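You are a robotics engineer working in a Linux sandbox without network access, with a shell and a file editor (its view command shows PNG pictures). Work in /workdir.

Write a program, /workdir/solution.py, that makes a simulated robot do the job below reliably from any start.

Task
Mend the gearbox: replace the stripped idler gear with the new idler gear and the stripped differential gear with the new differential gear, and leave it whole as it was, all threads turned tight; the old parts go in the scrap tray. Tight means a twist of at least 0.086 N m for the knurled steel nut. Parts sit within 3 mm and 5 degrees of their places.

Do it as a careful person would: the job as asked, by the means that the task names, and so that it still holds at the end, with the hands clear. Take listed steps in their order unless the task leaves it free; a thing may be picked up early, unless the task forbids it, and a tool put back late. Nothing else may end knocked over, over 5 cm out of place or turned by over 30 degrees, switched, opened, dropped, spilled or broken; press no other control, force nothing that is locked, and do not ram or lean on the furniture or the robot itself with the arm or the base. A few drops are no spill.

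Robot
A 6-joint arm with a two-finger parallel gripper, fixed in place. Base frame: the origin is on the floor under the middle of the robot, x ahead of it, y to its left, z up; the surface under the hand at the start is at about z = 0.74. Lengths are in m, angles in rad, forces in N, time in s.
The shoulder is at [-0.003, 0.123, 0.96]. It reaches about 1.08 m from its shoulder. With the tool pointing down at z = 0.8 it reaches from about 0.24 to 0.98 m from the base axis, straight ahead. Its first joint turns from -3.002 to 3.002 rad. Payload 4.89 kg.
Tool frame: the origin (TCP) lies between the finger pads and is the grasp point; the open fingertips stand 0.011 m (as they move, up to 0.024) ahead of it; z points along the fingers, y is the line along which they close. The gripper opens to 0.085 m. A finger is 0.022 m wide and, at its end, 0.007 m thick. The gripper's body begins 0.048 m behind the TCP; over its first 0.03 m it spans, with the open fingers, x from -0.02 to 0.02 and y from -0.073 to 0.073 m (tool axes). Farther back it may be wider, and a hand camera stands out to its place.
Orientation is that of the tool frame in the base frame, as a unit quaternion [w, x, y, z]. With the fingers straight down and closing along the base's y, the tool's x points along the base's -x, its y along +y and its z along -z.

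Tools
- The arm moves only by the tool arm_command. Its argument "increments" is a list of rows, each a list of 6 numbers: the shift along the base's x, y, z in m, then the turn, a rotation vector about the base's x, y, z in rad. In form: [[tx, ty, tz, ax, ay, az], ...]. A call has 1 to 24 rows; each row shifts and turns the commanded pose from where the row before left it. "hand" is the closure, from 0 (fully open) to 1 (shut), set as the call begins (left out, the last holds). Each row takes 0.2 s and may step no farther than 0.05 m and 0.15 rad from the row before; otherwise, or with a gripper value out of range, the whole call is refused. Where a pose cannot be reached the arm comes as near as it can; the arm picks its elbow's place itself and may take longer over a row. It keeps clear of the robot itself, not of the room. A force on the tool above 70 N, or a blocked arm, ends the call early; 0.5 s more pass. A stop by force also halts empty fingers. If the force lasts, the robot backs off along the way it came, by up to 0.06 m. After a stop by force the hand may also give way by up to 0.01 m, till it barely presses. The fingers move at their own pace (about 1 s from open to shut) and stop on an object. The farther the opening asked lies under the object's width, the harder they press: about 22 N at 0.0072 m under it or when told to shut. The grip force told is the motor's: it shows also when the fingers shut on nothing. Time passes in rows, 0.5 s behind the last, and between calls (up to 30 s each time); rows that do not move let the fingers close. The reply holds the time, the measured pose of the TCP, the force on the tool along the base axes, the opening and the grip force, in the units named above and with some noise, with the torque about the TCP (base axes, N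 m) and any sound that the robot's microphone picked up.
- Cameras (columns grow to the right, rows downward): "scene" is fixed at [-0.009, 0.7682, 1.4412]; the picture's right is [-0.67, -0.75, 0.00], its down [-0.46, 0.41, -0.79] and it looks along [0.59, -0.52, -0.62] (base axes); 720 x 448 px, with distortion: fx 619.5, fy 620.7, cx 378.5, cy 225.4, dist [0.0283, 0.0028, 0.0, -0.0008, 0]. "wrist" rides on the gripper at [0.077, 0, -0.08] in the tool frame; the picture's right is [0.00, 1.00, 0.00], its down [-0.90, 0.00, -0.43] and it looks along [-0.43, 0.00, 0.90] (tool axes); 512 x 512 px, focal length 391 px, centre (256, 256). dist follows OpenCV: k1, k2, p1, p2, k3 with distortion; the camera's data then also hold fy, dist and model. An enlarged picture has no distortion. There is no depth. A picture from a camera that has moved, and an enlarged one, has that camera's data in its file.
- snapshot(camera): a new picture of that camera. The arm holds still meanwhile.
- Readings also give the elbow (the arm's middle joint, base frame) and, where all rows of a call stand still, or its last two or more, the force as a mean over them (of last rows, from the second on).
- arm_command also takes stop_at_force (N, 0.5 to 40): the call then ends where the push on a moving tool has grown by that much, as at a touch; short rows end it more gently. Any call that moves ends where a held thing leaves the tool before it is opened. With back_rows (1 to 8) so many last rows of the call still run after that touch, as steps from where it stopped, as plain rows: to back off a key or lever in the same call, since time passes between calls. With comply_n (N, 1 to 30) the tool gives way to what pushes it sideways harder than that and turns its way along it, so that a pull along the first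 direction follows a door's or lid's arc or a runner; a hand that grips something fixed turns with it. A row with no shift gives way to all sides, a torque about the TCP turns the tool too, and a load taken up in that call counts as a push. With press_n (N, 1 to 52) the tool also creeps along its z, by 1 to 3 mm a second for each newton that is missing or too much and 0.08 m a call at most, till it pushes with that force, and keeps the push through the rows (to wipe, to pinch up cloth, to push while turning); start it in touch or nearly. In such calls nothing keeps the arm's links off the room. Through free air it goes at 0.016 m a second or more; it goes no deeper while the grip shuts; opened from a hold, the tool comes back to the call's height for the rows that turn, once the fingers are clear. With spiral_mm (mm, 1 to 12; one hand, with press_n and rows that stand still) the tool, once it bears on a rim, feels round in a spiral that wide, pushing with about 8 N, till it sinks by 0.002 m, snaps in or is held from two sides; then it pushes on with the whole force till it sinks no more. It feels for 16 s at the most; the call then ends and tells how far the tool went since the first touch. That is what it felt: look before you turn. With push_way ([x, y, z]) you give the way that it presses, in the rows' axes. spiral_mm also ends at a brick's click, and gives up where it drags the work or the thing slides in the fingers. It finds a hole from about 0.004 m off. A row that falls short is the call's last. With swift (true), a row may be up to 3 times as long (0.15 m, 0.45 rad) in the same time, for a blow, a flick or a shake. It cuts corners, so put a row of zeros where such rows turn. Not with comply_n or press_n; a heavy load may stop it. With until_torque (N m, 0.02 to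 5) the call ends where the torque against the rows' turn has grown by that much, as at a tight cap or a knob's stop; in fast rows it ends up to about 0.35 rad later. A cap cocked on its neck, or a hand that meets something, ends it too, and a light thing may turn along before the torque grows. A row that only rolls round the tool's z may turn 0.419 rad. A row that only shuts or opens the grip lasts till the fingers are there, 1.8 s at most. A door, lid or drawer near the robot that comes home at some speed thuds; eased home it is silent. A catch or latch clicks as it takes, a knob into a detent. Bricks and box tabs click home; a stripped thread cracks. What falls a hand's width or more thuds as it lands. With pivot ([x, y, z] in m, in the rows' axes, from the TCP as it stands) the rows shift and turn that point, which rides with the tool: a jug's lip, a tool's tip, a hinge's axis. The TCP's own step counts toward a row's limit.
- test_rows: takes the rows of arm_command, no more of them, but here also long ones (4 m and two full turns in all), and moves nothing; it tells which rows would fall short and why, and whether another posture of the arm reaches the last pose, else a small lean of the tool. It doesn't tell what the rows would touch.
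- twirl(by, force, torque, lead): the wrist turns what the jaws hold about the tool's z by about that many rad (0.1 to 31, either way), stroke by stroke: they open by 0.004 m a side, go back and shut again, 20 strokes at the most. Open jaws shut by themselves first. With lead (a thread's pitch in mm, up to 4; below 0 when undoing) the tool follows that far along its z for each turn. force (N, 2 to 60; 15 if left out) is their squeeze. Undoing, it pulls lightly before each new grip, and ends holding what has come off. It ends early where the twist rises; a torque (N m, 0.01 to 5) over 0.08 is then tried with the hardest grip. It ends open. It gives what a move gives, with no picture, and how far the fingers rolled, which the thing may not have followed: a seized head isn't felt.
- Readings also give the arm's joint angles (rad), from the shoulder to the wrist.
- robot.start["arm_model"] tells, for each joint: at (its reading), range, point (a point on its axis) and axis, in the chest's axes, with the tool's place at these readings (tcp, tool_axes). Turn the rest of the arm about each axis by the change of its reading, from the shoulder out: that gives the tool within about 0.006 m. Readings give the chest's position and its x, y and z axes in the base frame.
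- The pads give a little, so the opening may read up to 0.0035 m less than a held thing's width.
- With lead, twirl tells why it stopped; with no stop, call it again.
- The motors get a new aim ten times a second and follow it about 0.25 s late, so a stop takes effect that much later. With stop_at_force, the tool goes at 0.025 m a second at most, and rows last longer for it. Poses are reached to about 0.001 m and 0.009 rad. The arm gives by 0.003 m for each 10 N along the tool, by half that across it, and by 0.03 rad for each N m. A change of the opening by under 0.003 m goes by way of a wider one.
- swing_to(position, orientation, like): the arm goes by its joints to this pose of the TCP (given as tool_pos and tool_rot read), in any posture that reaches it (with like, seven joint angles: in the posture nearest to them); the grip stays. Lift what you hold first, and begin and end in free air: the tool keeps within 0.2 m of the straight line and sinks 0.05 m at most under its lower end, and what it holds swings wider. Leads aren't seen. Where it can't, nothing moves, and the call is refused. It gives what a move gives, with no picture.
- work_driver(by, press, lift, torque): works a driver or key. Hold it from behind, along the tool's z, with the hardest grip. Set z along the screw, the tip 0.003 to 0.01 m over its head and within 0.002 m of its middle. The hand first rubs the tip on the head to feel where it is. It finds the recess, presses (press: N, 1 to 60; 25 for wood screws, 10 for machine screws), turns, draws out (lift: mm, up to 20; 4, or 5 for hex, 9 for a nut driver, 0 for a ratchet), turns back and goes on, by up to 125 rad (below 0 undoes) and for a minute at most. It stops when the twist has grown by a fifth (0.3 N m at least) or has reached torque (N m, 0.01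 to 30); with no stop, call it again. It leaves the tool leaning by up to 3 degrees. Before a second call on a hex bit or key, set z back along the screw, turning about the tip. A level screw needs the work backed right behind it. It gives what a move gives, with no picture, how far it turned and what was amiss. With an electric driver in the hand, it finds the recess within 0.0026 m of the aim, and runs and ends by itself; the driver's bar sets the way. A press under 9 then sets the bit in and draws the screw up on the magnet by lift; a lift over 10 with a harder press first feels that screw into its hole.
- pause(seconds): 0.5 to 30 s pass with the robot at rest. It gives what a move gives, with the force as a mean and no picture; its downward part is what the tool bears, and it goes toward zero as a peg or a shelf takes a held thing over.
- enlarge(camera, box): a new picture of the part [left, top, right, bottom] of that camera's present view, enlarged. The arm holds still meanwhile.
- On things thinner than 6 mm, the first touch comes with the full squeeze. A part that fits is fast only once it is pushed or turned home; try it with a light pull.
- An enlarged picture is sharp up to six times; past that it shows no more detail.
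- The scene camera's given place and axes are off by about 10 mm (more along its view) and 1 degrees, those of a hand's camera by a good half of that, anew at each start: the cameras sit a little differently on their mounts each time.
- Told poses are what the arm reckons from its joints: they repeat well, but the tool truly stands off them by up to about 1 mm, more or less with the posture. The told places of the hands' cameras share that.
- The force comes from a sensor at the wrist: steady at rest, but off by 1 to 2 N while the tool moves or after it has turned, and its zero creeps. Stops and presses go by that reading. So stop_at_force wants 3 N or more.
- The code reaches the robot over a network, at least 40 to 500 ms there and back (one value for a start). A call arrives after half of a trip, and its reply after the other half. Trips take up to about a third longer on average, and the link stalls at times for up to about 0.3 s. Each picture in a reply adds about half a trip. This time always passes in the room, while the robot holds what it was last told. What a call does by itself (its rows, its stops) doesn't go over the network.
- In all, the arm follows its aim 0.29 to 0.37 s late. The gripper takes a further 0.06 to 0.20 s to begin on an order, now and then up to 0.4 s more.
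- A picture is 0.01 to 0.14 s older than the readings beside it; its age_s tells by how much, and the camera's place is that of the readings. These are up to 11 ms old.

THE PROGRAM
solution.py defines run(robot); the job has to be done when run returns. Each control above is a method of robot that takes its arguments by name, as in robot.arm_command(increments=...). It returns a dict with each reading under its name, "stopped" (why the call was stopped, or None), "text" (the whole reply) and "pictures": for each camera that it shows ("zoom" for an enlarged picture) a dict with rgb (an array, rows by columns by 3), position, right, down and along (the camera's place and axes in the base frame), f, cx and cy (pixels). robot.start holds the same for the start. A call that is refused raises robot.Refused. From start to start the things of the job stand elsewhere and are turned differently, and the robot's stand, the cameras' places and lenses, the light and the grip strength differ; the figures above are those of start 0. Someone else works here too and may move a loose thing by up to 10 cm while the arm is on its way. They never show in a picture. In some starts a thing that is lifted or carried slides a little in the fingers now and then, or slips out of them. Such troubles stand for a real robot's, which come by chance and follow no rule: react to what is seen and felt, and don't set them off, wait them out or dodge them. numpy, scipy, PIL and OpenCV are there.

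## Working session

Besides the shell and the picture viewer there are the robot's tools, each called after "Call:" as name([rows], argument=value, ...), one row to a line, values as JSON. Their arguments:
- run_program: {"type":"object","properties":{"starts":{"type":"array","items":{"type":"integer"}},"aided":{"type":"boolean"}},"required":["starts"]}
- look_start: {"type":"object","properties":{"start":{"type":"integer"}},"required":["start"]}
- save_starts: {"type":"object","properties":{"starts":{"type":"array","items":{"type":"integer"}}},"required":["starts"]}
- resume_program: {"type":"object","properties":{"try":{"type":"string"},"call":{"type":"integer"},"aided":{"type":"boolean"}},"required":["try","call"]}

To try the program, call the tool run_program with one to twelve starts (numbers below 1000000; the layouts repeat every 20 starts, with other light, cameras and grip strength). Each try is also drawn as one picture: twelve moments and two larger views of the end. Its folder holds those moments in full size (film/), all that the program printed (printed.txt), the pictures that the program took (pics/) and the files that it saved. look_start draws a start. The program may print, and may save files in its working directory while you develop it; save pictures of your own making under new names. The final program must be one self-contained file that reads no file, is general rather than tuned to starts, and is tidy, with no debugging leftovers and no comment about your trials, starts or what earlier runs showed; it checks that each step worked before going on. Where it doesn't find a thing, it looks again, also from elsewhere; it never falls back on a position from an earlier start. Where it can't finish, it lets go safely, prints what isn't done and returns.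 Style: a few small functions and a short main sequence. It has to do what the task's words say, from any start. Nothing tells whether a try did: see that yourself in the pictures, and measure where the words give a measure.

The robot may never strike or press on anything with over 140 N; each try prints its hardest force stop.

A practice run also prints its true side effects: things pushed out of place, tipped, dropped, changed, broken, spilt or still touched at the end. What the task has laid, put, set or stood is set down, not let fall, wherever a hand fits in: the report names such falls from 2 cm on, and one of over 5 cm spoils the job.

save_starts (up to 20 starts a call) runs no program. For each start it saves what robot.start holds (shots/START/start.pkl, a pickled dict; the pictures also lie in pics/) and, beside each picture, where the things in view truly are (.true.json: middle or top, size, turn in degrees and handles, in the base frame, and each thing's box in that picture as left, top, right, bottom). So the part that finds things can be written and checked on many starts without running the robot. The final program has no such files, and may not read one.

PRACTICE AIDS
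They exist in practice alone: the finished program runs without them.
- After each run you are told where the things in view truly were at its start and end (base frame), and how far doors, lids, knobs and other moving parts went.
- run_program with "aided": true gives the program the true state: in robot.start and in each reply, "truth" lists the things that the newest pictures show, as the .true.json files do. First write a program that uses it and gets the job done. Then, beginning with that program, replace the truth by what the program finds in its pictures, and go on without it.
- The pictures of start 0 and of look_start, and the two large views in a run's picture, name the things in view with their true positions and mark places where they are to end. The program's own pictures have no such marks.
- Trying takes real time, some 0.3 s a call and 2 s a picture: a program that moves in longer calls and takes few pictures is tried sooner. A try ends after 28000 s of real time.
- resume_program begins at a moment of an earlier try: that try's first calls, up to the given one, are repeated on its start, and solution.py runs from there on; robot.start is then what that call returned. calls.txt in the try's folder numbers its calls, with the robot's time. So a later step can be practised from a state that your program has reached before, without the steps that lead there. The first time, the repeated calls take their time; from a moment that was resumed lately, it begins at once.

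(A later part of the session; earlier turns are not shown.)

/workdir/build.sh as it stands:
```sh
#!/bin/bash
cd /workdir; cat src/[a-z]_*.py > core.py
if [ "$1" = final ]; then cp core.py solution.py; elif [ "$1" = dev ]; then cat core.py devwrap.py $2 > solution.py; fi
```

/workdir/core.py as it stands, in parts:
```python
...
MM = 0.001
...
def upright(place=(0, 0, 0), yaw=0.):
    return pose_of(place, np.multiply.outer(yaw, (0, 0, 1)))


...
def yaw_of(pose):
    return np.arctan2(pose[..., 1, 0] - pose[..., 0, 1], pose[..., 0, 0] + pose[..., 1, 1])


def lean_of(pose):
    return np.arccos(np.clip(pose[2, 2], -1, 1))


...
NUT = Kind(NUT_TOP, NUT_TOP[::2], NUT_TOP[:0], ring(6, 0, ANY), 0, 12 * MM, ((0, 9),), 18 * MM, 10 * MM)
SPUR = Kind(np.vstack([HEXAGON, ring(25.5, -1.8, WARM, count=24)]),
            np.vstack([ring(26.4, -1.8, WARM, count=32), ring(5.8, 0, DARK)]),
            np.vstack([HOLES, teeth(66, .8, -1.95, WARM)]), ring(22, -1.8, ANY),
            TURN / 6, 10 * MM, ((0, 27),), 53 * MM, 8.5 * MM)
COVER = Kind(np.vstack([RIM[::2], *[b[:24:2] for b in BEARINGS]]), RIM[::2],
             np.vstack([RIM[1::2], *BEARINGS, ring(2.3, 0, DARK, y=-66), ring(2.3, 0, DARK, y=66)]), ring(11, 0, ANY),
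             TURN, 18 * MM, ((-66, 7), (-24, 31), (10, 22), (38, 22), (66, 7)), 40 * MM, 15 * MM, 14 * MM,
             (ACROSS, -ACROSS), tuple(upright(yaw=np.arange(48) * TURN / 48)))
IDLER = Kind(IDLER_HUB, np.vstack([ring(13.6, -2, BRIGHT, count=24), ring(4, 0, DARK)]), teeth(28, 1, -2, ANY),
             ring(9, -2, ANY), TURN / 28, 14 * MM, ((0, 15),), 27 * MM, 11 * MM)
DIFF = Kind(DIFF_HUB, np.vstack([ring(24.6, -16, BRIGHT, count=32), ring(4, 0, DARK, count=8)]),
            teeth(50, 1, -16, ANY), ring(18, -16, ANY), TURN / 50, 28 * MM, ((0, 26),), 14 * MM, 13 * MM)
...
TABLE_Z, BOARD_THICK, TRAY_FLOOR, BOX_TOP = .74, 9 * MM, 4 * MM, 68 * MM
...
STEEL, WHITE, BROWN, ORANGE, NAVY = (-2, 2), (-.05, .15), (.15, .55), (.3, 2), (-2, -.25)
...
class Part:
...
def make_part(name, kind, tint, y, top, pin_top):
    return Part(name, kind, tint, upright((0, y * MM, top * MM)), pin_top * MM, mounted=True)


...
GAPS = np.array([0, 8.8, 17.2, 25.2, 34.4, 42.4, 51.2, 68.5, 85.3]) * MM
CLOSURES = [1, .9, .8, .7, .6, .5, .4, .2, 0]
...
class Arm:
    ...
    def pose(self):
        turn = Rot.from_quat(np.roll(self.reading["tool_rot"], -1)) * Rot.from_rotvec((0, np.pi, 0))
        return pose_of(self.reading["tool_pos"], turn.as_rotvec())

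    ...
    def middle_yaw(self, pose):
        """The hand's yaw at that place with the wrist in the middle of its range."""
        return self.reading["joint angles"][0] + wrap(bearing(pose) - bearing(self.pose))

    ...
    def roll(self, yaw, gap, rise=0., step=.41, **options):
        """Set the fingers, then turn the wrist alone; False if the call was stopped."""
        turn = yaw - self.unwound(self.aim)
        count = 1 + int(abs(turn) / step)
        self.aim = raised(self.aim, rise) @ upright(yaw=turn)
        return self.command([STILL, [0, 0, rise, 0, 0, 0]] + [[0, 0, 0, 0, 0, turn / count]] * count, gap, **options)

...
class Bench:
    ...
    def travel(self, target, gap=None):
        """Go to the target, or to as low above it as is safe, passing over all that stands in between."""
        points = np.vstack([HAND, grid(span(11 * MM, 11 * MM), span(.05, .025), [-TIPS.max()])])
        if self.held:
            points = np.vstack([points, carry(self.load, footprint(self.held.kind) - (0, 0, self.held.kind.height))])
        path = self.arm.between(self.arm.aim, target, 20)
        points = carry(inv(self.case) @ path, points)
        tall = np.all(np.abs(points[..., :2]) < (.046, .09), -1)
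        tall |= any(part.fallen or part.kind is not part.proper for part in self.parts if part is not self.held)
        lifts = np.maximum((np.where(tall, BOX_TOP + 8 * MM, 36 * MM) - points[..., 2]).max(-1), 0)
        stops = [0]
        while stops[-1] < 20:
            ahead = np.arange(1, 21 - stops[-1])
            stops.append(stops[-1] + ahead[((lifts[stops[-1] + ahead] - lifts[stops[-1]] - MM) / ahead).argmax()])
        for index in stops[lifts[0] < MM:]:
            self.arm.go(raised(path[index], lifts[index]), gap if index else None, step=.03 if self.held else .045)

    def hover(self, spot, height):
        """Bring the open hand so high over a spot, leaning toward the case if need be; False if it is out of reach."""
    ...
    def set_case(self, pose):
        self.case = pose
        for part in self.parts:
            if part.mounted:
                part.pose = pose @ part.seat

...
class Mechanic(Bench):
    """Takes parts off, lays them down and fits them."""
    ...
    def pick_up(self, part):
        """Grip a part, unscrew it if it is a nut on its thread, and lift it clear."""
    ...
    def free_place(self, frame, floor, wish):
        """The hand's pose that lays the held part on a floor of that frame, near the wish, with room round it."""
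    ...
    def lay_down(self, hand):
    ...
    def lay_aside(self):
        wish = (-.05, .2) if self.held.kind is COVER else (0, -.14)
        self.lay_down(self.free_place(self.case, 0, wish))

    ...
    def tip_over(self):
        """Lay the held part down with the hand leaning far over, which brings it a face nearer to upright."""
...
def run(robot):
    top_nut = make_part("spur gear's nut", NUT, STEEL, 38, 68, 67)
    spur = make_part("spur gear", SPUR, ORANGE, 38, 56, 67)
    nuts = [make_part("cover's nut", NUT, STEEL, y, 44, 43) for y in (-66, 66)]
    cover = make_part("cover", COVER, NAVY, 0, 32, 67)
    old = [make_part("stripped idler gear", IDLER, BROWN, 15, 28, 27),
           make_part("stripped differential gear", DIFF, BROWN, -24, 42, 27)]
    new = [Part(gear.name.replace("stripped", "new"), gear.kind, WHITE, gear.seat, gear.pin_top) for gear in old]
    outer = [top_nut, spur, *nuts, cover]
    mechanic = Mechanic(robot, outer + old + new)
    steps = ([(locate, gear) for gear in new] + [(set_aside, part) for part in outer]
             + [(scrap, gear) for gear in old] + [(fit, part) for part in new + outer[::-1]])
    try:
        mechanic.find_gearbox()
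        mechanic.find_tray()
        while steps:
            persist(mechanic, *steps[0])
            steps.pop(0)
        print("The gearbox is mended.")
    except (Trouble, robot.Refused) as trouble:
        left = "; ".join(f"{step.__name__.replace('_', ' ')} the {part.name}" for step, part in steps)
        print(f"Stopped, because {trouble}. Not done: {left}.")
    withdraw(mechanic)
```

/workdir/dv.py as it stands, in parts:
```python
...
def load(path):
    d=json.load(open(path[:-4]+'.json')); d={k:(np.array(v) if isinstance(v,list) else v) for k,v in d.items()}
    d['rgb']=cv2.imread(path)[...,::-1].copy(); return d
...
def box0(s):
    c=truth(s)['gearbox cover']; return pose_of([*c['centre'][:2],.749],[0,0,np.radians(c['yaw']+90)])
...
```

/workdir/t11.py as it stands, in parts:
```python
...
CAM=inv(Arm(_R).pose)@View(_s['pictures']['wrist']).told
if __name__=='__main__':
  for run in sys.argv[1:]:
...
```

```bash
cd /workdir && sed -i 's/for index in stops\[lifts\[0\] < MM:\]:/for index in stops[int(lifts[0] < MM):]:/' src/e_bench.py && ./build.sh dev x1.py && cat > fake.py <<'E'
import pickle,sys
from dv import *
import core
class Fake:
    class Refused(Exception): pass
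    def __init__(s,n):
        s.start=pickle.load(open(f'shots/{n}/start.pkl','rb')); s.p=np.array(s.start['tool_pos']); s.R=Rot.from_quat(np.roll(s.start['tool_rot'],-1)); s.gap=.085; s.width=0; s.verbose=True
    def reply(s,stop=None):
        return dict(tool_pos=s.p.tolist(),tool_rot=np.roll(s.R.as_quat(),1).tolist(),finger_gap=s.gap,stopped=stop,text='',**{'joint angles':[np.arctan2(s.p[1],s.p[0])-.19]})
    def arm_command(s,increments,hand=None,stop_at_force=None,**k):
        assert len(increments)<=24
        for r in increments:
            assert norm(r[:3])<=.05 and (norm(r[3:])<=.15 or (norm(r[:5])<1e-9 and abs(r[5])<.419)),r
            s.p=s.p+r[:3]; s.R=Rot.from_rotvec(r[3:])*s.R
        if hand is not None: s.gap=max(np.interp(hand,CLOSURES[::-1],GAPS[::-1]),s.width-MM)
        r=s.reply('touch' if stop_at_force==3.5 else None)
        if s.verbose:
            a=Arm.__new__(Arm); a.reading=r; p=inv(s.case)@a.pose
            print(len(increments),(p[:3,3]*1e3).round(1),'yaw %.0f lean %.0f'%(np.degrees(yaw_of(p)),np.degrees(lean_of(p))),hand,stop_at_force)
        return r
    def test_rows(s,increments): assert len(increments)<=24; return dict(text='fine')
def setup(n):
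    r=Fake(n); top_nut = make_part("spur gear's nut", NUT, STEEL, 38, 68, 67); spur = make_part("spur gear", SPUR, ORANGE, 38, 56, 67)
    nuts = [make_part("cover's nut", NUT, STEEL, y, 44, 43) for y in (-66, 66)]; cover = make_part("cover", COVER, NAVY, 0, 32, 67)
    old = [make_part("stripped idler gear", IDLER, BROWN, 15, 28, 27), make_part("stripped differential gear", DIFF, BROWN, -24, 42, 27)]
    new = [Part(gear.name.replace("stripped", "new"), gear.kind, WHITE, gear.seat, gear.pin_top) for gear in old]
    m = Mechanic(r, [top_nut, spur, *nuts, cover] + old + new); m.set_case(box0(n)); r.case=m.case; m.tray=m.case@upright((.06,.212,0))
    return r,m
if __name__=='__main__':
    for n in (10,11):
        r,m=setup(n); r.verbose=False; m.hover(m.case,.2); r.verbose=n==10
        nut=m.parts[0]; nut.mounted=False; nut.kind=NUT.upsets[n-10]; nut.pose=m.case@upright((.02,-.14,nut.kind.height),1); r.width=.018
        m.pick_up(nut); print('axis',m.load[0,:3]@nut.kind.axis); r.verbose=True; m.tip_over(); print(inv(m.case)@nut.pose)
        r.verbose=False; nut.kind=NUT; m.pick_up(nut); m.lay_aside()
        for p in m.parts[1:7]:
            r.width=p.kind.width; m.pick_up(p); r.verbose=p.kind is COVER and n==10
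            m.lay_aside() if 'stripped' not in p.name else m.lay_down(m.free_place(m.tray, TRAY_FLOOR, (0, .03 if p.kind is IDLER else -.02)))
            r.verbose=False; print(p.name,((inv(m.case)@p.pose)[:3,3]*1e3).round(),np.degrees(yaw_of(inv(m.case)@p.pose)).round())
E
python3 fake.py
```

```text
13 [  19.5 -150.3  102.8] yaw 87 lean 17 0.6478260869565217 None
13 [  19.5 -150.3   46.1] yaw 87 lean 17 None 6
3 [  19.5 -150.3   41.1] yaw 87 lean 17 None 6
7 [  19.7 -146.4   28.7] yaw 87 lean 17 None 4
1 [  19.7 -146.4   28.7] yaw 87 lean 17 1.0 None
6 [  19.7 -146.4   36.7] yaw 87 lean 17 None 6
axis -0.29552020666133955
2 [  19.7 -146.4   64.7] yaw 87 lean 17 None None
22 [ -40.  -140.   109.2] yaw -74 lean 0 None None
10 [ -40.  -140.   109.2] yaw -74 lean 69 None None
3 [ -40.  -140.    55.2] yaw -74 lean 69 None None
7 [ -40.  -140.    29.2] yaw -74 lean 69 None 6
13 [ -40.  -140.     7.2] yaw -74 lean 69 None 3.5
1 [ -40.  -140.     7.2] yaw -74 lean 69 0.6478260869565217 None
4 [ -40.  -140.   109.2] yaw -74 lean 69 None None
10 [ -40.  -140.   109.2] yaw -74 lean 0 None None
[[-0.2335  0.9723  0.     -0.0463]
 [-0.9723 -0.2335  0.     -0.1187]
 [ 0.      0.      1.      0.012 ]
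 [ 0.      0.      0.      1.    ]]
spur gear [   0. -140.   -2.] 0.0
cover's nut [   0. -140.    0.] -74.0
cover's nut [   0. -140.    0.] -45.0
2 [  0.  14. 102.] yaw 90 lean 0 None None
8 [-50. 214. 102.] yaw 90 lean 0 None None
15 [-50. 214.  36.] yaw 90 lean 0 None 6
13 [-50. 214.  14.] yaw 90 lean 0 None 3.5
1 [-50. 214.  14.] yaw 90 lean 0 0.39075144508670523 None
cover [-50. 200.   6.] 0.0
stripped idler gear [ 60. 242.   6.] -0.0
stripped differential gear [ 60. 192.  20.] 0.0
axis -1.0
2 [  20.  -140.    65.6] yaw 57 lean 0 None None
6 [   5.  -140.   100.6] yaw 22 lean 0 None None
15 [ -40.  -140.   109.2] yaw -83 lean 0 None None
10 [ -40.  -140.   109.2] yaw -83 lean 69 None None
3 [ -40.  -140.    55.2] yaw -83 lean 69 None None
7 [ -40.  -140.    29.2] yaw -83 lean 69 None 6
13 [ -40.  -140.     7.2] yaw -83 lean 69 None 3.5
1 [ -40.  -140.     7.2] yaw -83 lean 69 0.6478260869565217 None
4 [ -40.  -140.   109.2] yaw -83 lean 69 None None
10 [ -40.  -140.   109.2] yaw -83 lean 0 None None
[[ 0.1297  0.9916  0.     -0.0425]
 [-0.9916  0.1297  0.     -0.121 ]
 [ 0.      0.      1.      0.018 ]
 [ 0.      0.      0.      1.    ]]
spur gear [   0. -140.   -2.] 0.0
cover's nut [   0. -140.    0.] -65.0
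cover's nut [   0. -140.    0.] -45.0
cover [-50. 200.   6.] 0.0
stripped idler gear [ 60. 242.   6.] 0.0
stripped differential gear [ 60. 192.  20.] 0.0
```

Call:
run_program(starts=[11,10,12], aided=true)

```text
start 11: the program ran to its end; ended at 614 s after 521 calls; force stops 0; side effects: none; picture: runs/018_start11/film.png
truly, at the start (base frame, m): idler gear middle [0.221, -0.741, 0.756], turned -23.0 degrees; differential gear middle [-0.05, -0.594, 0.763], turned -176.0 degrees; gearbox cover middle [0.219, -0.644, 0.772], turned 180.0 degrees; spur gear middle [0.257, -0.644, 0.8], turned -180.0 degrees; knurled steel nut middle [0.285, -0.644, 0.787], turned 180.0 degrees; knurled steel nut middle [0.153, -0.644, 0.787], turned 180.0 degrees; knurled steel nut middle [0.257, -0.644, 0.811], turned 180.0 degrees; stripped differential gear middle [0.195, -0.644, 0.777], turned -180.0 degrees; scrap top [0.431, -0.704, 0.753], turned -180.0 degrees
truly, at the end (base frame, m): idler gear middle [0.078, -0.662, 0.756], turned 16.0 degrees; spur gear middle [0.389, -0.584, 0.754], turned -80.0 degrees; knurled steel nut middle [0.345, -0.592, 0.755], turned 47.0 degrees; scrap top [0.431, -0.704, 0.753], turned -180.0 degrees; scrap tray middle [0.431, -0.704, 0.76], turned -180.0 degrees; gearbox case middle [0.221, -0.644, 0.782], turned -180.0 degrees; gearbox board middle [0.216, -0.669, 0.747], turned -180.0 degrees; gearbox leaflet middle [0.266, -0.987, 0.873], turned -176.0 degrees

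start 10: the program ran to its end; ended at 606 s after 314 calls; force stops 0; side effects: none; picture: runs/018_start10/film.png
truly, at the start (base frame, m): idler gear middle [0.382, 0.628, 0.756], turned -165.0 degrees; differential gear middle [0.281, 0.485, 0.76], turned 48.0 degrees; gearbox cover middle [0.23, 0.681, 0.772], turned -45.0 degrees; spur gear middle [0.203, 0.708, 0.8], turned -45.0 degrees; knurled steel nut middle [0.183, 0.728, 0.787], turned -45.0 degrees; knurled steel nut middle [0.276, 0.634, 0.787], turned -45.0 degrees; knurled steel nut middle [0.203, 0.708, 0.811], turned -45.0 degrees; stripped differential gear middle [0.247, 0.664, 0.777], turned -45.0 degrees; scrap top [0.122, 0.873, 0.753], turned -45.0 degrees
truly, at the end (base frame, m): idler gear middle [0.376, 0.618, 0.756], turned 175.0 degrees; differential gear middle [0.295, 0.555, 0.764], turned 170.0 degrees; gearbox cover middle [0.23, 0.681, 0.772], turned -45.0 degrees; spur gear middle [0.377, 0.481, 0.754], turned -27.0 degrees; knurled steel nut middle [0.183, 0.727, 0.787], turned -45.0 degrees; knurled steel nut middle [0.276, 0.634, 0.787], turned -45.0 degrees; knurled steel nut middle [0.358, 0.555, 0.758], turned 55.0 degrees; stripped differential gear middle [0.247, 0.664, 0.777], turned -45.0 degrees; scrap top [0.122, 0.873, 0.753], turned -45.0 degrees; gearbox case middle [0.228, 0.682, 0.782], turned -45.0 degrees; gearbox board middle [0.25, 0.696, 0.747], turned -45.0 degrees; gearbox leaflet middle [0.395, 0.919, 0.873], turned -37.0 degrees

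start 12: the program ran to its end; ended at 596 s after 342 calls; force stops 0; side effects: none; picture: runs/018_start12/film.png
truly, at the start (base frame, m): idler gear middle [0.665, -0.151, 0.756], turned -23.0 degrees; differential gear middle [0.713, -0.026, 0.763], turned 136.0 degrees; gearbox cover middle [0.644, 0.119, 0.772], turned -90.0 degrees; spur gear middle [0.644, 0.157, 0.8], turned -90.0 degrees; knurled steel nut middle [0.644, 0.185, 0.787], turned -90.0 degrees; knurled steel nut middle [0.644, 0.053, 0.787], turned -90.0 degrees; knurled steel nut middle [0.644, 0.157, 0.811], turned -90.0 degrees; stripped differential gear middle [0.644, 0.095, 0.777], turned -90.0 degrees; scrap top [0.704, 0.331, 0.753], turned -90.0 degrees; gearbox case middle [0.644, 0.121, 0.782], turned -90.0 degrees; gearbox board middle [0.669, 0.116, 0.747], turned -90.0 degrees
truly, at the end (base frame, m): idler gear middle [0.606, -0.024, 0.756], turned -149.0 degrees; differential gear middle [0.661, -0.034, 0.764], turned 32.0 degrees; gearbox cover middle [0.644, 0.118, 0.772], turned -90.0 degrees; spur gear middle [0.643, -0.147, 0.754], turned -103.0 degrees; knurled steel nut middle [0.644, 0.184, 0.787], turned -90.0 degrees; knurled steel nut middle [0.644, 0.052, 0.787], turned -90.0 degrees; knurled steel nut middle [0.606, -0.087, 0.755], turned 116.0 degrees; stripped differential gear middle [0.644, 0.094, 0.777], turned -90.0 degrees; scrap top [0.704, 0.331, 0.753], turned -90.0 degrees; gearbox case middle [0.644, 0.12, 0.782], turned -90.0 degrees; gearbox board middle [0.669, 0.116, 0.747], turned -90.0 degrees
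```

```bash
cd /workdir; for d in runs/018_*; do echo == $d; grep -E 'WHERE|FAILED|TROUBLE|CRASH|tip_over|sound|  \? ' $d/log.txt | cut -c1-170 | uniq -f3 | head -50; done
```

```text
== runs/018_start10
[47 72] WHERE new idler gear [0.382, 0.628, 0.756] -165.0 0
[54 88] > tip_over
[57 92] TROUBLE the hand was stopped: stopped in row 9: the held thing left the tool; the commanded pose is now the measured one
[62 99] WHERE new differential gear [0.281, 0.485, 0.76] 48.0 15
[69 116] > tip_over
[84 144] WHERE new differential gear [0.302, 0.548, 0.773] -117.0 90
[100 171] > tip_over
[114 197] WHERE new differential gear [0.295, 0.555, 0.764] 170.0 139
[161 320] WHERE spur gear's nut [0.364, 0.546, 0.755] 157.0 0
[168 336] > tip_over
[181 364] WHERE spur gear's nut [0.356, 0.555, 0.758] -125.0 90
[197 390] > tip_over
[212 418] WHERE spur gear's nut [0.352, 0.553, 0.755] 161.0 180
[228 444] > tip_over
[241 472] WHERE spur gear's nut [0.356, 0.552, 0.758] 56.0 90
[257 498] > tip_over
[259 501] TROUBLE the hand was stopped: stopped in row 4: the held thing left the tool; the commanded pose is now the measured one
[286 551] WHERE spur gear [0.407, 0.546, 0.754] -45.0 0
[293 568] > tip_over
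[308 598] WHERE spur gear [0.377, 0.481, 0.754] -27.0 180
== runs/018_start11
[39 56]   ?  would fall short: row 4, 5, 6 (row 4: the arm would meet the robot's body; short by 0.016 m and 0.052 rad; no clear posture reache
[43 59]   ?  would fall short: row 2, 3, 4, 5, 6 (row 2: the arm would meet the robot's body; short by 0.001 m and 0.087 rad; no clear posture 
[49 67] WHERE new idler gear [0.221, -0.741, 0.756] -22.0 0
[56 81] > tip_over
[70 108] WHERE new idler gear [0.083, -0.659, 0.763] 95.0 90
[86 131] > tip_over
[99 152] WHERE new idler gear [0.078, -0.662, 0.756] 16.0 180
[106 159]   ?  would fall short: row 5, 6 (row 5: the arm would meet the robot's body; short by 0.02 m and 0.087 rad; no clear posture reaches th
[109 162] WHERE new differential gear [-0.05, -0.594, 0.763] -176.0 0
[110 162]   ?  would fall short: row 2, 3, 4, 5, 6, 7, 8, 9, 10, 11, 12 (row 2: the arm would meet the robot's body; short by 0.012 m and 0.349 r
[111 162]   ?  would fall short: row 2, 3, 4, 5, 6, 7, 8, 9, 10, 11, 12 (row 2: the arm would meet the robot's body; short by 0.013 m and 0.384 r
[112 162]   ?  would fall short: row 2, 3, 4, 5, 6, 7, 8, 9, 10, 11, 12 (row 2: the arm would meet the robot's body; short by 0.012 m and 0.297 r
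[113 162]   ?  would fall short: row 1, 2, 3, 4, 5, 6, 7, 8, 9, 10, 11, 12 (row 1: the arm would meet the robot's body; short by 0.002 m and 0.05
[114 162]   ?  would fall short: row 2, 3, 4, 5, 6, 7, 8, 9, 10, 11, 12 (row 2: the arm would meet the robot's body; short by 0.012 m and 0.262 r
[115 162]   ?  would fall short: row 2, 3, 4, 5, 6, 7, 8, 9, 10, 11, 12 (row 2: the arm would meet the robot's body; short by 0.012 m and 0.244 r
[116 162]   ?  would fall short: row 2, 3, 4, 5, 6, 7, 8, 9, 10, 11, 12 (row 2: the arm would meet the robot's body; short by 0.011 m and 0.209 r
[117 162]   ?  would fall short: row 2, 3, 4, 5, 6, 7, 8, 9, 10, 11, 12 (row 2: the arm would meet the robot's body; short by 0.011 m and 0.175 r
[118 162]   ?  would fall short: row 2, 3, 4, 5, 6, 7, 8, 9, 10, 11, 12 (row 2: the arm would meet the robot's body; short by 0.01 m and 0.157 ra
[119 162]   ?  would fall short: row 2, 3, 4, 5, 6, 7, 8, 9, 10, 11, 12 (row 2: the arm would meet the robot's body; short by 0.009 m and 0.122 r
[120 162]   ?  would fall short: row 2, 3, 4, 5, 6 (row 2: the arm would meet the robot's body; short by 0.009 m and 0.122 rad; no clear posture 
[121 162]   ?  would fall short: row 2, 3, 4, 5, 6, 7, 8, 9, 10, 11, 12 (row 2: the arm would meet the robot's body; short by 0.008 m and 0.105 r
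[122 162]   ?  would fall short: row 2, 3, 4, 5, 6, 7, 8, 9, 10, 11, 12 (row 2: the arm would meet the robot's body; short by 0.006 m and 0.087 r
[123 162]   ?  would fall short: row 2, 3, 4, 5, 6, 7, 8, 9, 10, 11, 12 (row 2: the arm would meet the robot's body; short by 0.006 m and 0.07 ra
[124 162]   ?  would fall short: row 2, 3, 4, 5, 6, 7, 8, 9, 10, 11, 12 (row 2: the arm would meet the robot's body; short by 0.004 m and 0.052 r
[131 182] > tip_over
[132 182]   ?  would fall short: row 9, 10, 11, 12, 13, 14, 15, 16, 17, 18 (row 9: the arm would meet the robot's body; short by 0.0 m and 0.244 
[133 182]   ?  would fall short: row 8, 9, 10, 11, 12, 13, 14, 15, 16, 17, 18 (row 8: the arm would meet the robot's body; short by 0.0 m and 0.1
[134 182]   ?  would fall short: row 7, 8, 9, 10, 11, 12, 13, 14, 15, 16, 17, 18 (row 7: the arm would meet the robot's body; short by 0.0 m and 
[137 182]   ?  would fall short: row 8, 9, 10, 11, 12, 13, 14, 15, 16, 17, 18 (row 8: the arm would meet the robot's body; short by 0.0 m and 0.1
[138 182]   ?  would fall short: row 7, 8, 9, 10, 11, 12, 13, 14, 15, 16, 17, 18 (row 7: the arm would meet the robot's body; short by 0.001 m an
[139 182]   ?  would fall short: row 8, 9, 10, 11, 12, 13, 14, 15, 16, 17, 18 (row 8: the arm would meet the robot's body; short by 0.0 m and 0.0
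[140 182]   ?  would fall short: row 7, 8, 9, 10, 11, 12, 13, 14, 15, 16, 17, 18 (row 7: the arm would meet the robot's body; short by 0.0 m and 
[142 182]   ?  would fall short: row 9, 10, 11, 12, 13, 14, 15, 16, 17, 18 (row 9: the arm would meet the robot's body; short by 0.0 m and 0.175 
[157 210] WHERE new differential gear [0.024, -0.704, 0.764] -70.0 139
[204 323] WHERE spur gear's nut [0.079, -0.604, 0.755] 26.0 0
[211 338] > tip_over
[212 338]   ?  would fall short: row 8, 9, 10, 11, 12, 13, 14, 15, 16, 17, 18 (row 8: the arm would meet the robot's body; short by 0.0 m and 0.2
[213 338]   ?  would fall short: row 8, 9, 10, 11, 12, 13, 14, 15, 16, 17, 18 (row 8: the arm would meet the robot's body; short by 0.0 m and 0.1
[214 338]   ?  would fall short: row 7, 8, 9, 10, 11, 12, 13, 14, 15, 16, 17, 18 (row 7: the arm would meet the robot's body; short by 0.0 m and 
[216 338]   ?  would fall short: row 8, 9, 10, 11, 12, 13, 14, 15, 16, 17, 18 (row 8: the arm would meet the robot's body; short by 0.0 m and 0.1
[217 338]   ?  would fall short: row 7, 8, 9, 10, 11, 12, 13, 14, 15, 16, 17, 18 (row 7: the arm would meet the robot's body; short by 0.0 m and 
[218 338]   ?  would fall short: row 6, 7, 8, 9, 10, 11, 12, 13, 14, 15, 16, 17, 18 (row 6: the arm would meet the robot's body; short by 0.002 m
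[219 338]   ?  would fall short: row 7, 8, 9, 10, 11, 12, 13, 14, 15, 16, 17, 18 (row 7: the arm would meet the robot's body; short by 0.0 m and 
[220 338]   ?  would fall short: row 8, 9, 10, 11, 12, 13, 14, 15, 16, 17, 18 (row 8: the arm would meet the robot's body; short by 0.0 m and 0.1
[221 338]   ?  would fall short: row 6, 7, 8, 9, 10, 11, 12, 13, 14, 15, 16, 17, 18 (row 6: the arm would meet the robot's body; short by 0.004 m
[222 338]   ?  would fall short: row 6, 7, 8, 9, 10, 11, 12, 13, 14, 15, 16, 17, 18 (row 6: the arm would meet the robot's body; short by 0.016 m
[223 338]   ?  would fall short: row 7, 8, 9, 10, 11, 12, 13, 14, 15, 16, 17, 18 (row 7: the arm would meet the robot's body; short by 0.0 m and 
[225 338]   ?  would fall short: row 6, 7, 8, 9, 10, 11, 12, 13, 14, 15, 16, 17, 18 (row 6: the arm would meet the robot's body; short by 0.018 m
[226 338]   ?  would fall short: row 5, 6, 7, 8, 9, 10, 11, 12, 13, 14, 15, 16, 17, 18 (row 5: the arm would meet the robot's body; short by 0.01
[227 338]   ?  would fall short: row 6, 7, 8, 9, 10, 11, 12, 13, 14, 15, 16, 17, 18 (row 6: the arm would meet the robot's body; short by 0.005 m
== runs/018_start12
[46 62] WHERE new idler gear [0.665, -0.151, 0.756] -23.0 0
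[53 76] > tip_over
[67 102] WHERE new idler gear [0.609, -0.019, 0.763] 176.0 90
[83 124] > tip_over
[96 145] WHERE new idler gear [0.606, -0.024, 0.756] -149.0 180
[105 154] WHERE new differential gear [0.713, -0.026, 0.763] 136.0 0
[112 170] > tip_over
[128 200] WHERE new differential gear [0.661, -0.034, 0.764] 32.0 139
[175 313] WHERE spur gear's nut [0.644, -0.093, 0.755] 133.0 0
[182 328] > tip_over
[196 356] WHERE spur gear's nut [0.607, -0.079, 0.758] -9.0 90
[212 379] > tip_over
[225 401] WHERE spur gear's nut [0.586, -0.065, 0.755] 36.0 180
[241 424] > tip_over
[255 452] WHERE spur gear's nut [0.606, -0.082, 0.758] 171.0 90
[271 476] > tip_over
[284 498] WHERE spur gear's nut [0.606, -0.087, 0.755] 116.0 0
[315 547] WHERE spur gear [0.674, -0.102, 0.754] -90.0 0
[322 562] > tip_over
[336 590] WHERE spur gear [0.643, -0.147, 0.754] -103.0 180
```

```bash
cd /workdir && ls && wc -l src/* && cat build.sh && cat src/a_head.py src/b_models.py
```

```text
P0.npy
build.sh
c0.npy
cal.pkl
core.py
dev.py
devwrap.py
dv.py
e1.py
e2.py
fake.py
lg.sh
lib.py
log.txt
m.py
meas.py
mm.py
pics
runs
shots
show_truth.py
solution.py
src
start0
t1.py
t10.py
t11.py
t12.py
t13.py
t14.py
t2.py
t3.py
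t4.py
t5.py
t6.py
t7.py
t8.py
t9.py
tr.sh
v
vis.py
x1.py
   74 src/a_head.py
  185 src/b_models.py
  230 src/c_vision.py
  117 src/d_arm.py
  191 src/e_bench.py
  231 src/f_work.py
  103 src/g_job.py
 1131 total
#!/bin/bash
cd /workdir; cat src/[a-z]_*.py > core.py
if [ "$1" = final ]; then cp core.py solution.py; elif [ "$1" = dev ]; then cat core.py devwrap.py $2 > solution.py; fi
"""Mend the gearbox: strip it, scrap the two worn gears, fit the new ones and build it up again.

Things are found by fitting their known edges to pictures. Poses are 4x4 matrices in the base frame.
A part's origin is the middle of its top. The case's origin is on the board, midway between the cover's
studs, with y toward the shaft. The hand's frame is the tool's, turned so that its z points up.
"""
from dataclasses import dataclass, replace

import cv2
import numpy as np
from numpy.linalg import inv, norm
from scipy.optimize import least_squares
from scipy.spatial.transform import Rotation as Rot

MM = 0.001
TURN = 2 * np.pi
ACROSS = np.pi / 2  # the hand's yaw on the case at which the fingers close across it


class Trouble(Exception):
    """A step did not work."""


# ---------------------------------------------------------------- geometry

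def pose_of(shift=(0, 0, 0), turn=(0, 0, 0)):
    """One pose, or many, from shifts and rotation vectors."""
    shift, turn = np.broadcast_arrays(np.asarray(shift, float), np.asarray(turn, float))
    pose = np.zeros(shift.shape[:-1] + (4, 4))
    pose[..., :3, :3], pose[..., :3, 3], pose[..., 3, 3] = Rot.from_rotvec(turn.copy()).as_matrix(), shift, 1
    return pose


def upright(place=(0, 0, 0), yaw=0.):
    return pose_of(place, np.multiply.outer(yaw, (0, 0, 1)))


def raised(pose, by):
    return upright((0, 0, by)) @ pose


def at_height(pose, z):
    return raised(pose, z - pose[2, 3])


def carry(pose, points):
    """Points of a frame in its parent's frame; many poses give many sets of points."""
    shift = pose[..., None, :3, 3] if pose.ndim > 2 else pose[:3, 3]
    return np.asarray(points) @ np.swapaxes(pose[..., :3, :3], -1, -2) + shift


def yaw_of(pose):
    return np.arctan2(pose[..., 1, 0] - pose[..., 0, 1], pose[..., 0, 0] + pose[..., 1, 1])


def lean_of(pose):
    return np.arccos(np.clip(pose[2, 2], -1, 1))


def bearing(pose):
    return np.arctan2(pose[..., 1, 3], pose[..., 0, 3])


def wrap(angle, period=TURN):
    return (angle + period / 2) % period - period / 2


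def grid(*axes):
    return np.stack(np.meshgrid(*axes, indexing="ij"), -1).reshape(-1, len(axes))


def span(extent, step):
    return np.arange(-round(extent / step), round(extent / step) + 1) * step

# ---------------------------------------------------------------- what the things look like (sizes in mm)

# How the inside of an edge differs from its outside, as weights on red, green and blue.
BRIGHT, DARK, BLUE, WARM, ANY = (.33, .33, .33), (-.33, -.33, -.33), (-.4, 0, .6), (.6, 0, -.4), (0, 0, 0)


def edge(corners, z, inside, step=3.):
    """Samples along a line that has the inside on its left.

    Each holds a point, the line's direction, the inside's colour and the side that it is seen from (0: any).
    """
    corners, rows = np.array(corners, float), []
    for a, b in zip(corners, corners[1:]):
        count = max(1, round(norm(b - a) / step))
        rows += [[*(a + (b - a) * (i + .5) / count) * MM, z * MM, *(b - a) / norm(b - a), 0, *inside, 0, 0, 0]
                 for i in range(count)]
    return np.array(rows)


def circle(radius, angles, x=0, y=0):
    return np.c_[x - radius * np.sin(angles), y + radius * np.cos(angles)]


def ring(radius, z, inside, x=0, y=0, count=16):
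    corners = circle(radius / np.cos(np.pi / count), np.linspace(0, TURN, count + 1), x, y)
    return edge(corners, z, inside, step=99)


def teeth(count, module, z, inside):
    pitch, radius = TURN / count, count * module / 2
    radii = np.resize(radius + module * np.array([-1.15, 1.05, 1.05, -1.15]), 4 * count + 1)
    angles = (np.arange(count + 1)[:, None] + [-.39, -.16, .16, .39]).ravel()[:4 * count + 1] * pitch
    return edge(circle(radii, angles), z, inside)


def sides(half_x, half_y, y, z, inside, long_x, long_y):
    """The straight middle pieces of a rectangle's four sides."""
    lines = [[(half_x, -long_y), (half_x, long_y)], [(long_x, half_y), (-long_x, half_y)]]
    return np.vstack([edge(np.multiply(line, sign) + (0, y), z, inside, 5) for line in lines for sign in (1, -1)])


def shifted(shape, y, z):
    return shape + np.r_[0, y * MM, z * MM, np.zeros(9)]


def facing(shape, pose):
    """A flat piece of a shape, moved to that pose; it is seen from its upper side only."""
    return np.c_[carry(pose, shape[:, :3]), shape[:, 3:6] @ pose[:3, :3].T, shape[:, 6:9],
                 np.tile(pose[:3, 2], (len(shape), 1))]


@dataclass(eq=False)
class Kind:
    """A sort of part in one of the ways that it can lie."""
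    core: np.ndarray  # edges that look much the same however it leans
    outline: np.ndarray  # what tells it from afar
    detail: np.ndarray  # the other edges
    face: np.ndarray  # points that show its colour
    pitch: float  # the spin after which it looks the same; 0 if it is round
    height: float
    discs: tuple  # its footprint: (y, radius) of each disc
    width: float  # between the pads
    depth: float  # how far below its top the fingertips reach
    grip_y: float = 0.
    turns: tuple = tuple(np.arange(36) * TURN / 36)  # the hand's yaws on it that give a grip
    stances: tuple = (np.eye(4),)  # the ways that it may be turned, as far as they look different from afar
    axis: tuple = (0, 0, 1)  # where its proper top faces
    slant: float = 0.  # the hand's slant on it that serves to tip it over
    upsets: tuple = ()  # the other ways that it can lie

    @property
    def shape(self):
        return np.vstack([self.core, self.detail])

    @property
    def spins(self):
        """Small turns among which one brings its teeth into line."""
        return span(.12, .024) if self.pitch else np.zeros(1)


def on_side(top, bottom, radius, length):
    """A round part that lies on its ribbed side, from the edges of its two faces."""
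    middle, half = upright((0, 0, -radius * MM)), length / 2
    faces = [facing(face, middle @ pose_of((sign * half * MM, 0, 0), (0, sign * TURN / 4, 0)))
             for face, sign in ((top, -1), (bottom, 1))]
    strip = np.vstack([edge([(x, -1), (x, 1)], radius, ANY) for x in (-half, half)]
                      + [edge([(-half, 0), (half, 0)], radius, ANY, length / 2)])
    fine, coarse = (np.vstack([facing(strip, middle @ pose_of(turn=(angle, 0, 0))) for angle in span(1.8, step)])
                    for step in (.2, .45))
    return Kind(coarse, coarse, np.vstack([fine, *faces]), ring(half / 2, 0, ANY), TURN, 2 * radius * MM,
                ((0, radius),), 2 * radius * MM, (radius + 4) * MM, turns=(0, np.pi), axis=(-1, 0, 0),
                stances=tuple(upright(yaw=np.arange(12) * TURN / 24)))


HOLES = np.vstack([ring(3.6, -1.8, DARK, x, y) for x, y in circle(16.9, np.arange(6) * TURN / 6)])
HEXAGON = edge(circle(6.3, np.arange(7) * TURN / 6), 0, DARK, 1.6)
BEARINGS = [np.vstack([ring(10.42, 0, WARM, y=y, count=24), ring(7.35, .8, DARK, y=y)]) for y in (-24, 38)]
RIM = edge([(-12, 54), (-20, 46), *circle(31, np.radians(np.arange(40, 321, 20)), y=-24), (20, 46), (12, 54),
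            (-12, 54)], 0, BLUE)
NUT_TOP, NUT_BOTTOM = (np.vstack([ring(8.55, 0, ANY, count=48), ring(hole, 0, ANY)]) for hole in (2.3, 2.75))
IDLER_HUB = np.vstack([ring(5.48, -.7, ANY, count=24), ring(2.75, 0, ANY, count=24)])
DIFF_HUB = np.vstack([ring(6.97, -.55, ANY, count=32), ring(3.23, 0, ANY, count=24)])

NUT = Kind(NUT_TOP, NUT_TOP[::2], NUT_TOP[:0], ring(6, 0, ANY), 0, 12 * MM, ((0, 9),), 18 * MM, 10 * MM)
SPUR = Kind(np.vstack([HEXAGON, ring(25.5, -1.8, WARM, count=24)]),
            np.vstack([ring(26.4, -1.8, WARM, count=32), ring(5.8, 0, DARK)]),
            np.vstack([HOLES, teeth(66, .8, -1.95, WARM)]), ring(22, -1.8, ANY),
            TURN / 6, 10 * MM, ((0, 27),), 53 * MM, 8.5 * MM)
COVER = Kind(np.vstack([RIM[::2], *[b[:24:2] for b in BEARINGS]]), RIM[::2],
             np.vstack([RIM[1::2], *BEARINGS, ring(2.3, 0, DARK, y=-66), ring(2.3, 0, DARK, y=66)]), ring(11, 0, ANY),
             TURN, 18 * MM, ((-66, 7), (-24, 31), (10, 22), (38, 22), (66, 7)), 40 * MM, 15 * MM, 14 * MM,
             (ACROSS, -ACROSS), tuple(upright(yaw=np.arange(48) * TURN / 48)))
IDLER = Kind(IDLER_HUB, np.vstack([ring(13.6, -2, BRIGHT, count=24), ring(4, 0, DARK)]), teeth(28, 1, -2, ANY),
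             ring(9, -2, ANY), TURN / 28, 14 * MM, ((0, 15),), 27 * MM, 11 * MM)
DIFF = Kind(DIFF_HUB, np.vstack([ring(24.6, -16, BRIGHT, count=32), ring(4, 0, DARK, count=8)]),
            teeth(50, 1, -16, ANY), ring(18, -16, ANY), TURN / 50, 28 * MM, ((0, 26),), 14 * MM, 13 * MM)

NUT.upsets = (replace(NUT, core=NUT_BOTTOM, axis=(0, 0, -1), slant=-.3), on_side(NUT_TOP, NUT_BOTTOM, 9, 12))

CASE = np.vstack([sides(44.8, 84.8, 2, 7, ANY, 40, 80),
                  *[ring(3.1, 8, DARK, x, y) for x in (-36, 36) for y in (-74, 78)]])
STOPS = sides(51.6, 91.6, 2, 4.7, WARM, 28, 56)
WHOLE = np.vstack([CASE, STOPS, shifted(RIM[RIM[:, 1] < .01], 0, 32), shifted(BEARINGS[0][:24], 0, 32),
                   shifted(DIFF_HUB, -24, 42), shifted(HOLES, 38, 56), shifted(NUT_TOP, 38, 68),
                   shifted(NUT_TOP, -66, 44)])

TABLE_Z, BOARD_THICK, TRAY_FLOOR, BOX_TOP = .74, 9 * MM, 4 * MM, 68 * MM
# Blocks that stand in the way, in the frame of the case or the tray: x, y, half sizes and top.
BOARD, LEAFLET = (25, -3, 115, 300, 0), (290, 50, 100, 300, 250)
CASE_BLOCKS = (BOARD, LEAFLET, (0, 2, 52, 92, 9), (0, 0, 31, 75, 14), (0, -66, 2, 2, 43), (0, 66, 2, 2, 43),
               (0, -24, 3, 3, 27), (0, 15, 3, 3, 27), (0, 38, 10, 10, 26), (0, 38, 7, 7, 67))
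TRAY_BLOCKS = ((0, 0, 55, 65, 4), (-53, 0, 3, 65, 22), (53, 0, 3, 65, 22), (0, -63, 55, 3, 22), (0, 63, 55, 3, 22))
# Points that cover the hand above its fingers: the palm, the camera, the flange and the wrist.
HAND = MM * np.vstack([grid(span(20, 20), span(70, 14), [48]), grid([-95, -65], span(25, 25), [70, 100]),
                       grid(span(40, 20), span(30, 15), np.arange(80, 170, 20)),
                       grid(span(60, 20), span(60, 20), np.arange(190, 310, 20))])
# Ranges of (red - blue) / (red + blue), counted from that of the grey board.
STEEL, WHITE, BROWN, ORANGE, NAVY = (-2, 2), (-.05, .15), (.15, .55), (.3, 2), (-2, -.25)


@dataclass(eq=False)
class Part:
    name: str
    proper: Kind
    tint: tuple
    seat: np.ndarray  # its place, in the case's frame
    pin_top: float  # the height on the case of what it is slid over
    mounted: bool = False  # known to sit in its place; a nut is then tight
    pose: np.ndarray = None  # where it was last known to be
    fallen: bool = False  # it may now lie any way up, and on top of things

    def __post_init__(self):
        self.kind = self.proper  # how it lay when last seen

    @property
    def kinds(self):
        return (self.proper, *self.proper.upsets) if self.fallen else (self.kind,)


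def make_part(name, kind, tint, y, top, pin_top):
    return Part(name, kind, tint, upright((0, y * MM, top * MM)), pin_top * MM, mounted=True)


def footprint(kind, spare=0.):
    """Points that cover a part's top, and so much to spare round it."""
    points = grid(span(.06, 4 * MM), span(.1, 4 * MM), [0])
    return points[np.any([norm(points - (0, y * MM, 0), axis=1) <= radius * MM + spare
                          for y, radius in kind.discs], axis=0)]


def finger_points(kind, spare=0.):
    """Points that cover the fingers' ends, in the hand's frame, as they close on such a part."""
    y = np.linspace(kind.width / 2, kind.width / 2 + 18 * MM + spare, 7)
    return grid(np.linspace(-1, 1, 7) * (11 * MM + spare), np.r_[-y, y], [-fingertips(kind.width)])


def grip_poses(kind, turns, slants):
    """The hand's poses on a part, turned about it and slanted about the line along which the fingers close."""
    sine = np.abs(np.sin(slants))
    inset = 3 * MM / np.maximum(sine, 3 / 11)  # from the finger's lower corner to the part's middle
    pads = upright(np.c_[0 * sine, kind.grip_y + 0 * sine, inset * sine - kind.depth], turns)
    return (pads @ pose_of(turn=np.outer(slants, (0, 1, 0)))
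            @ upright(np.outer(np.sign(slants) * (inset - 11 * MM), (1, 0, 0)) + (0, 0, fingertips(kind.width))))
```

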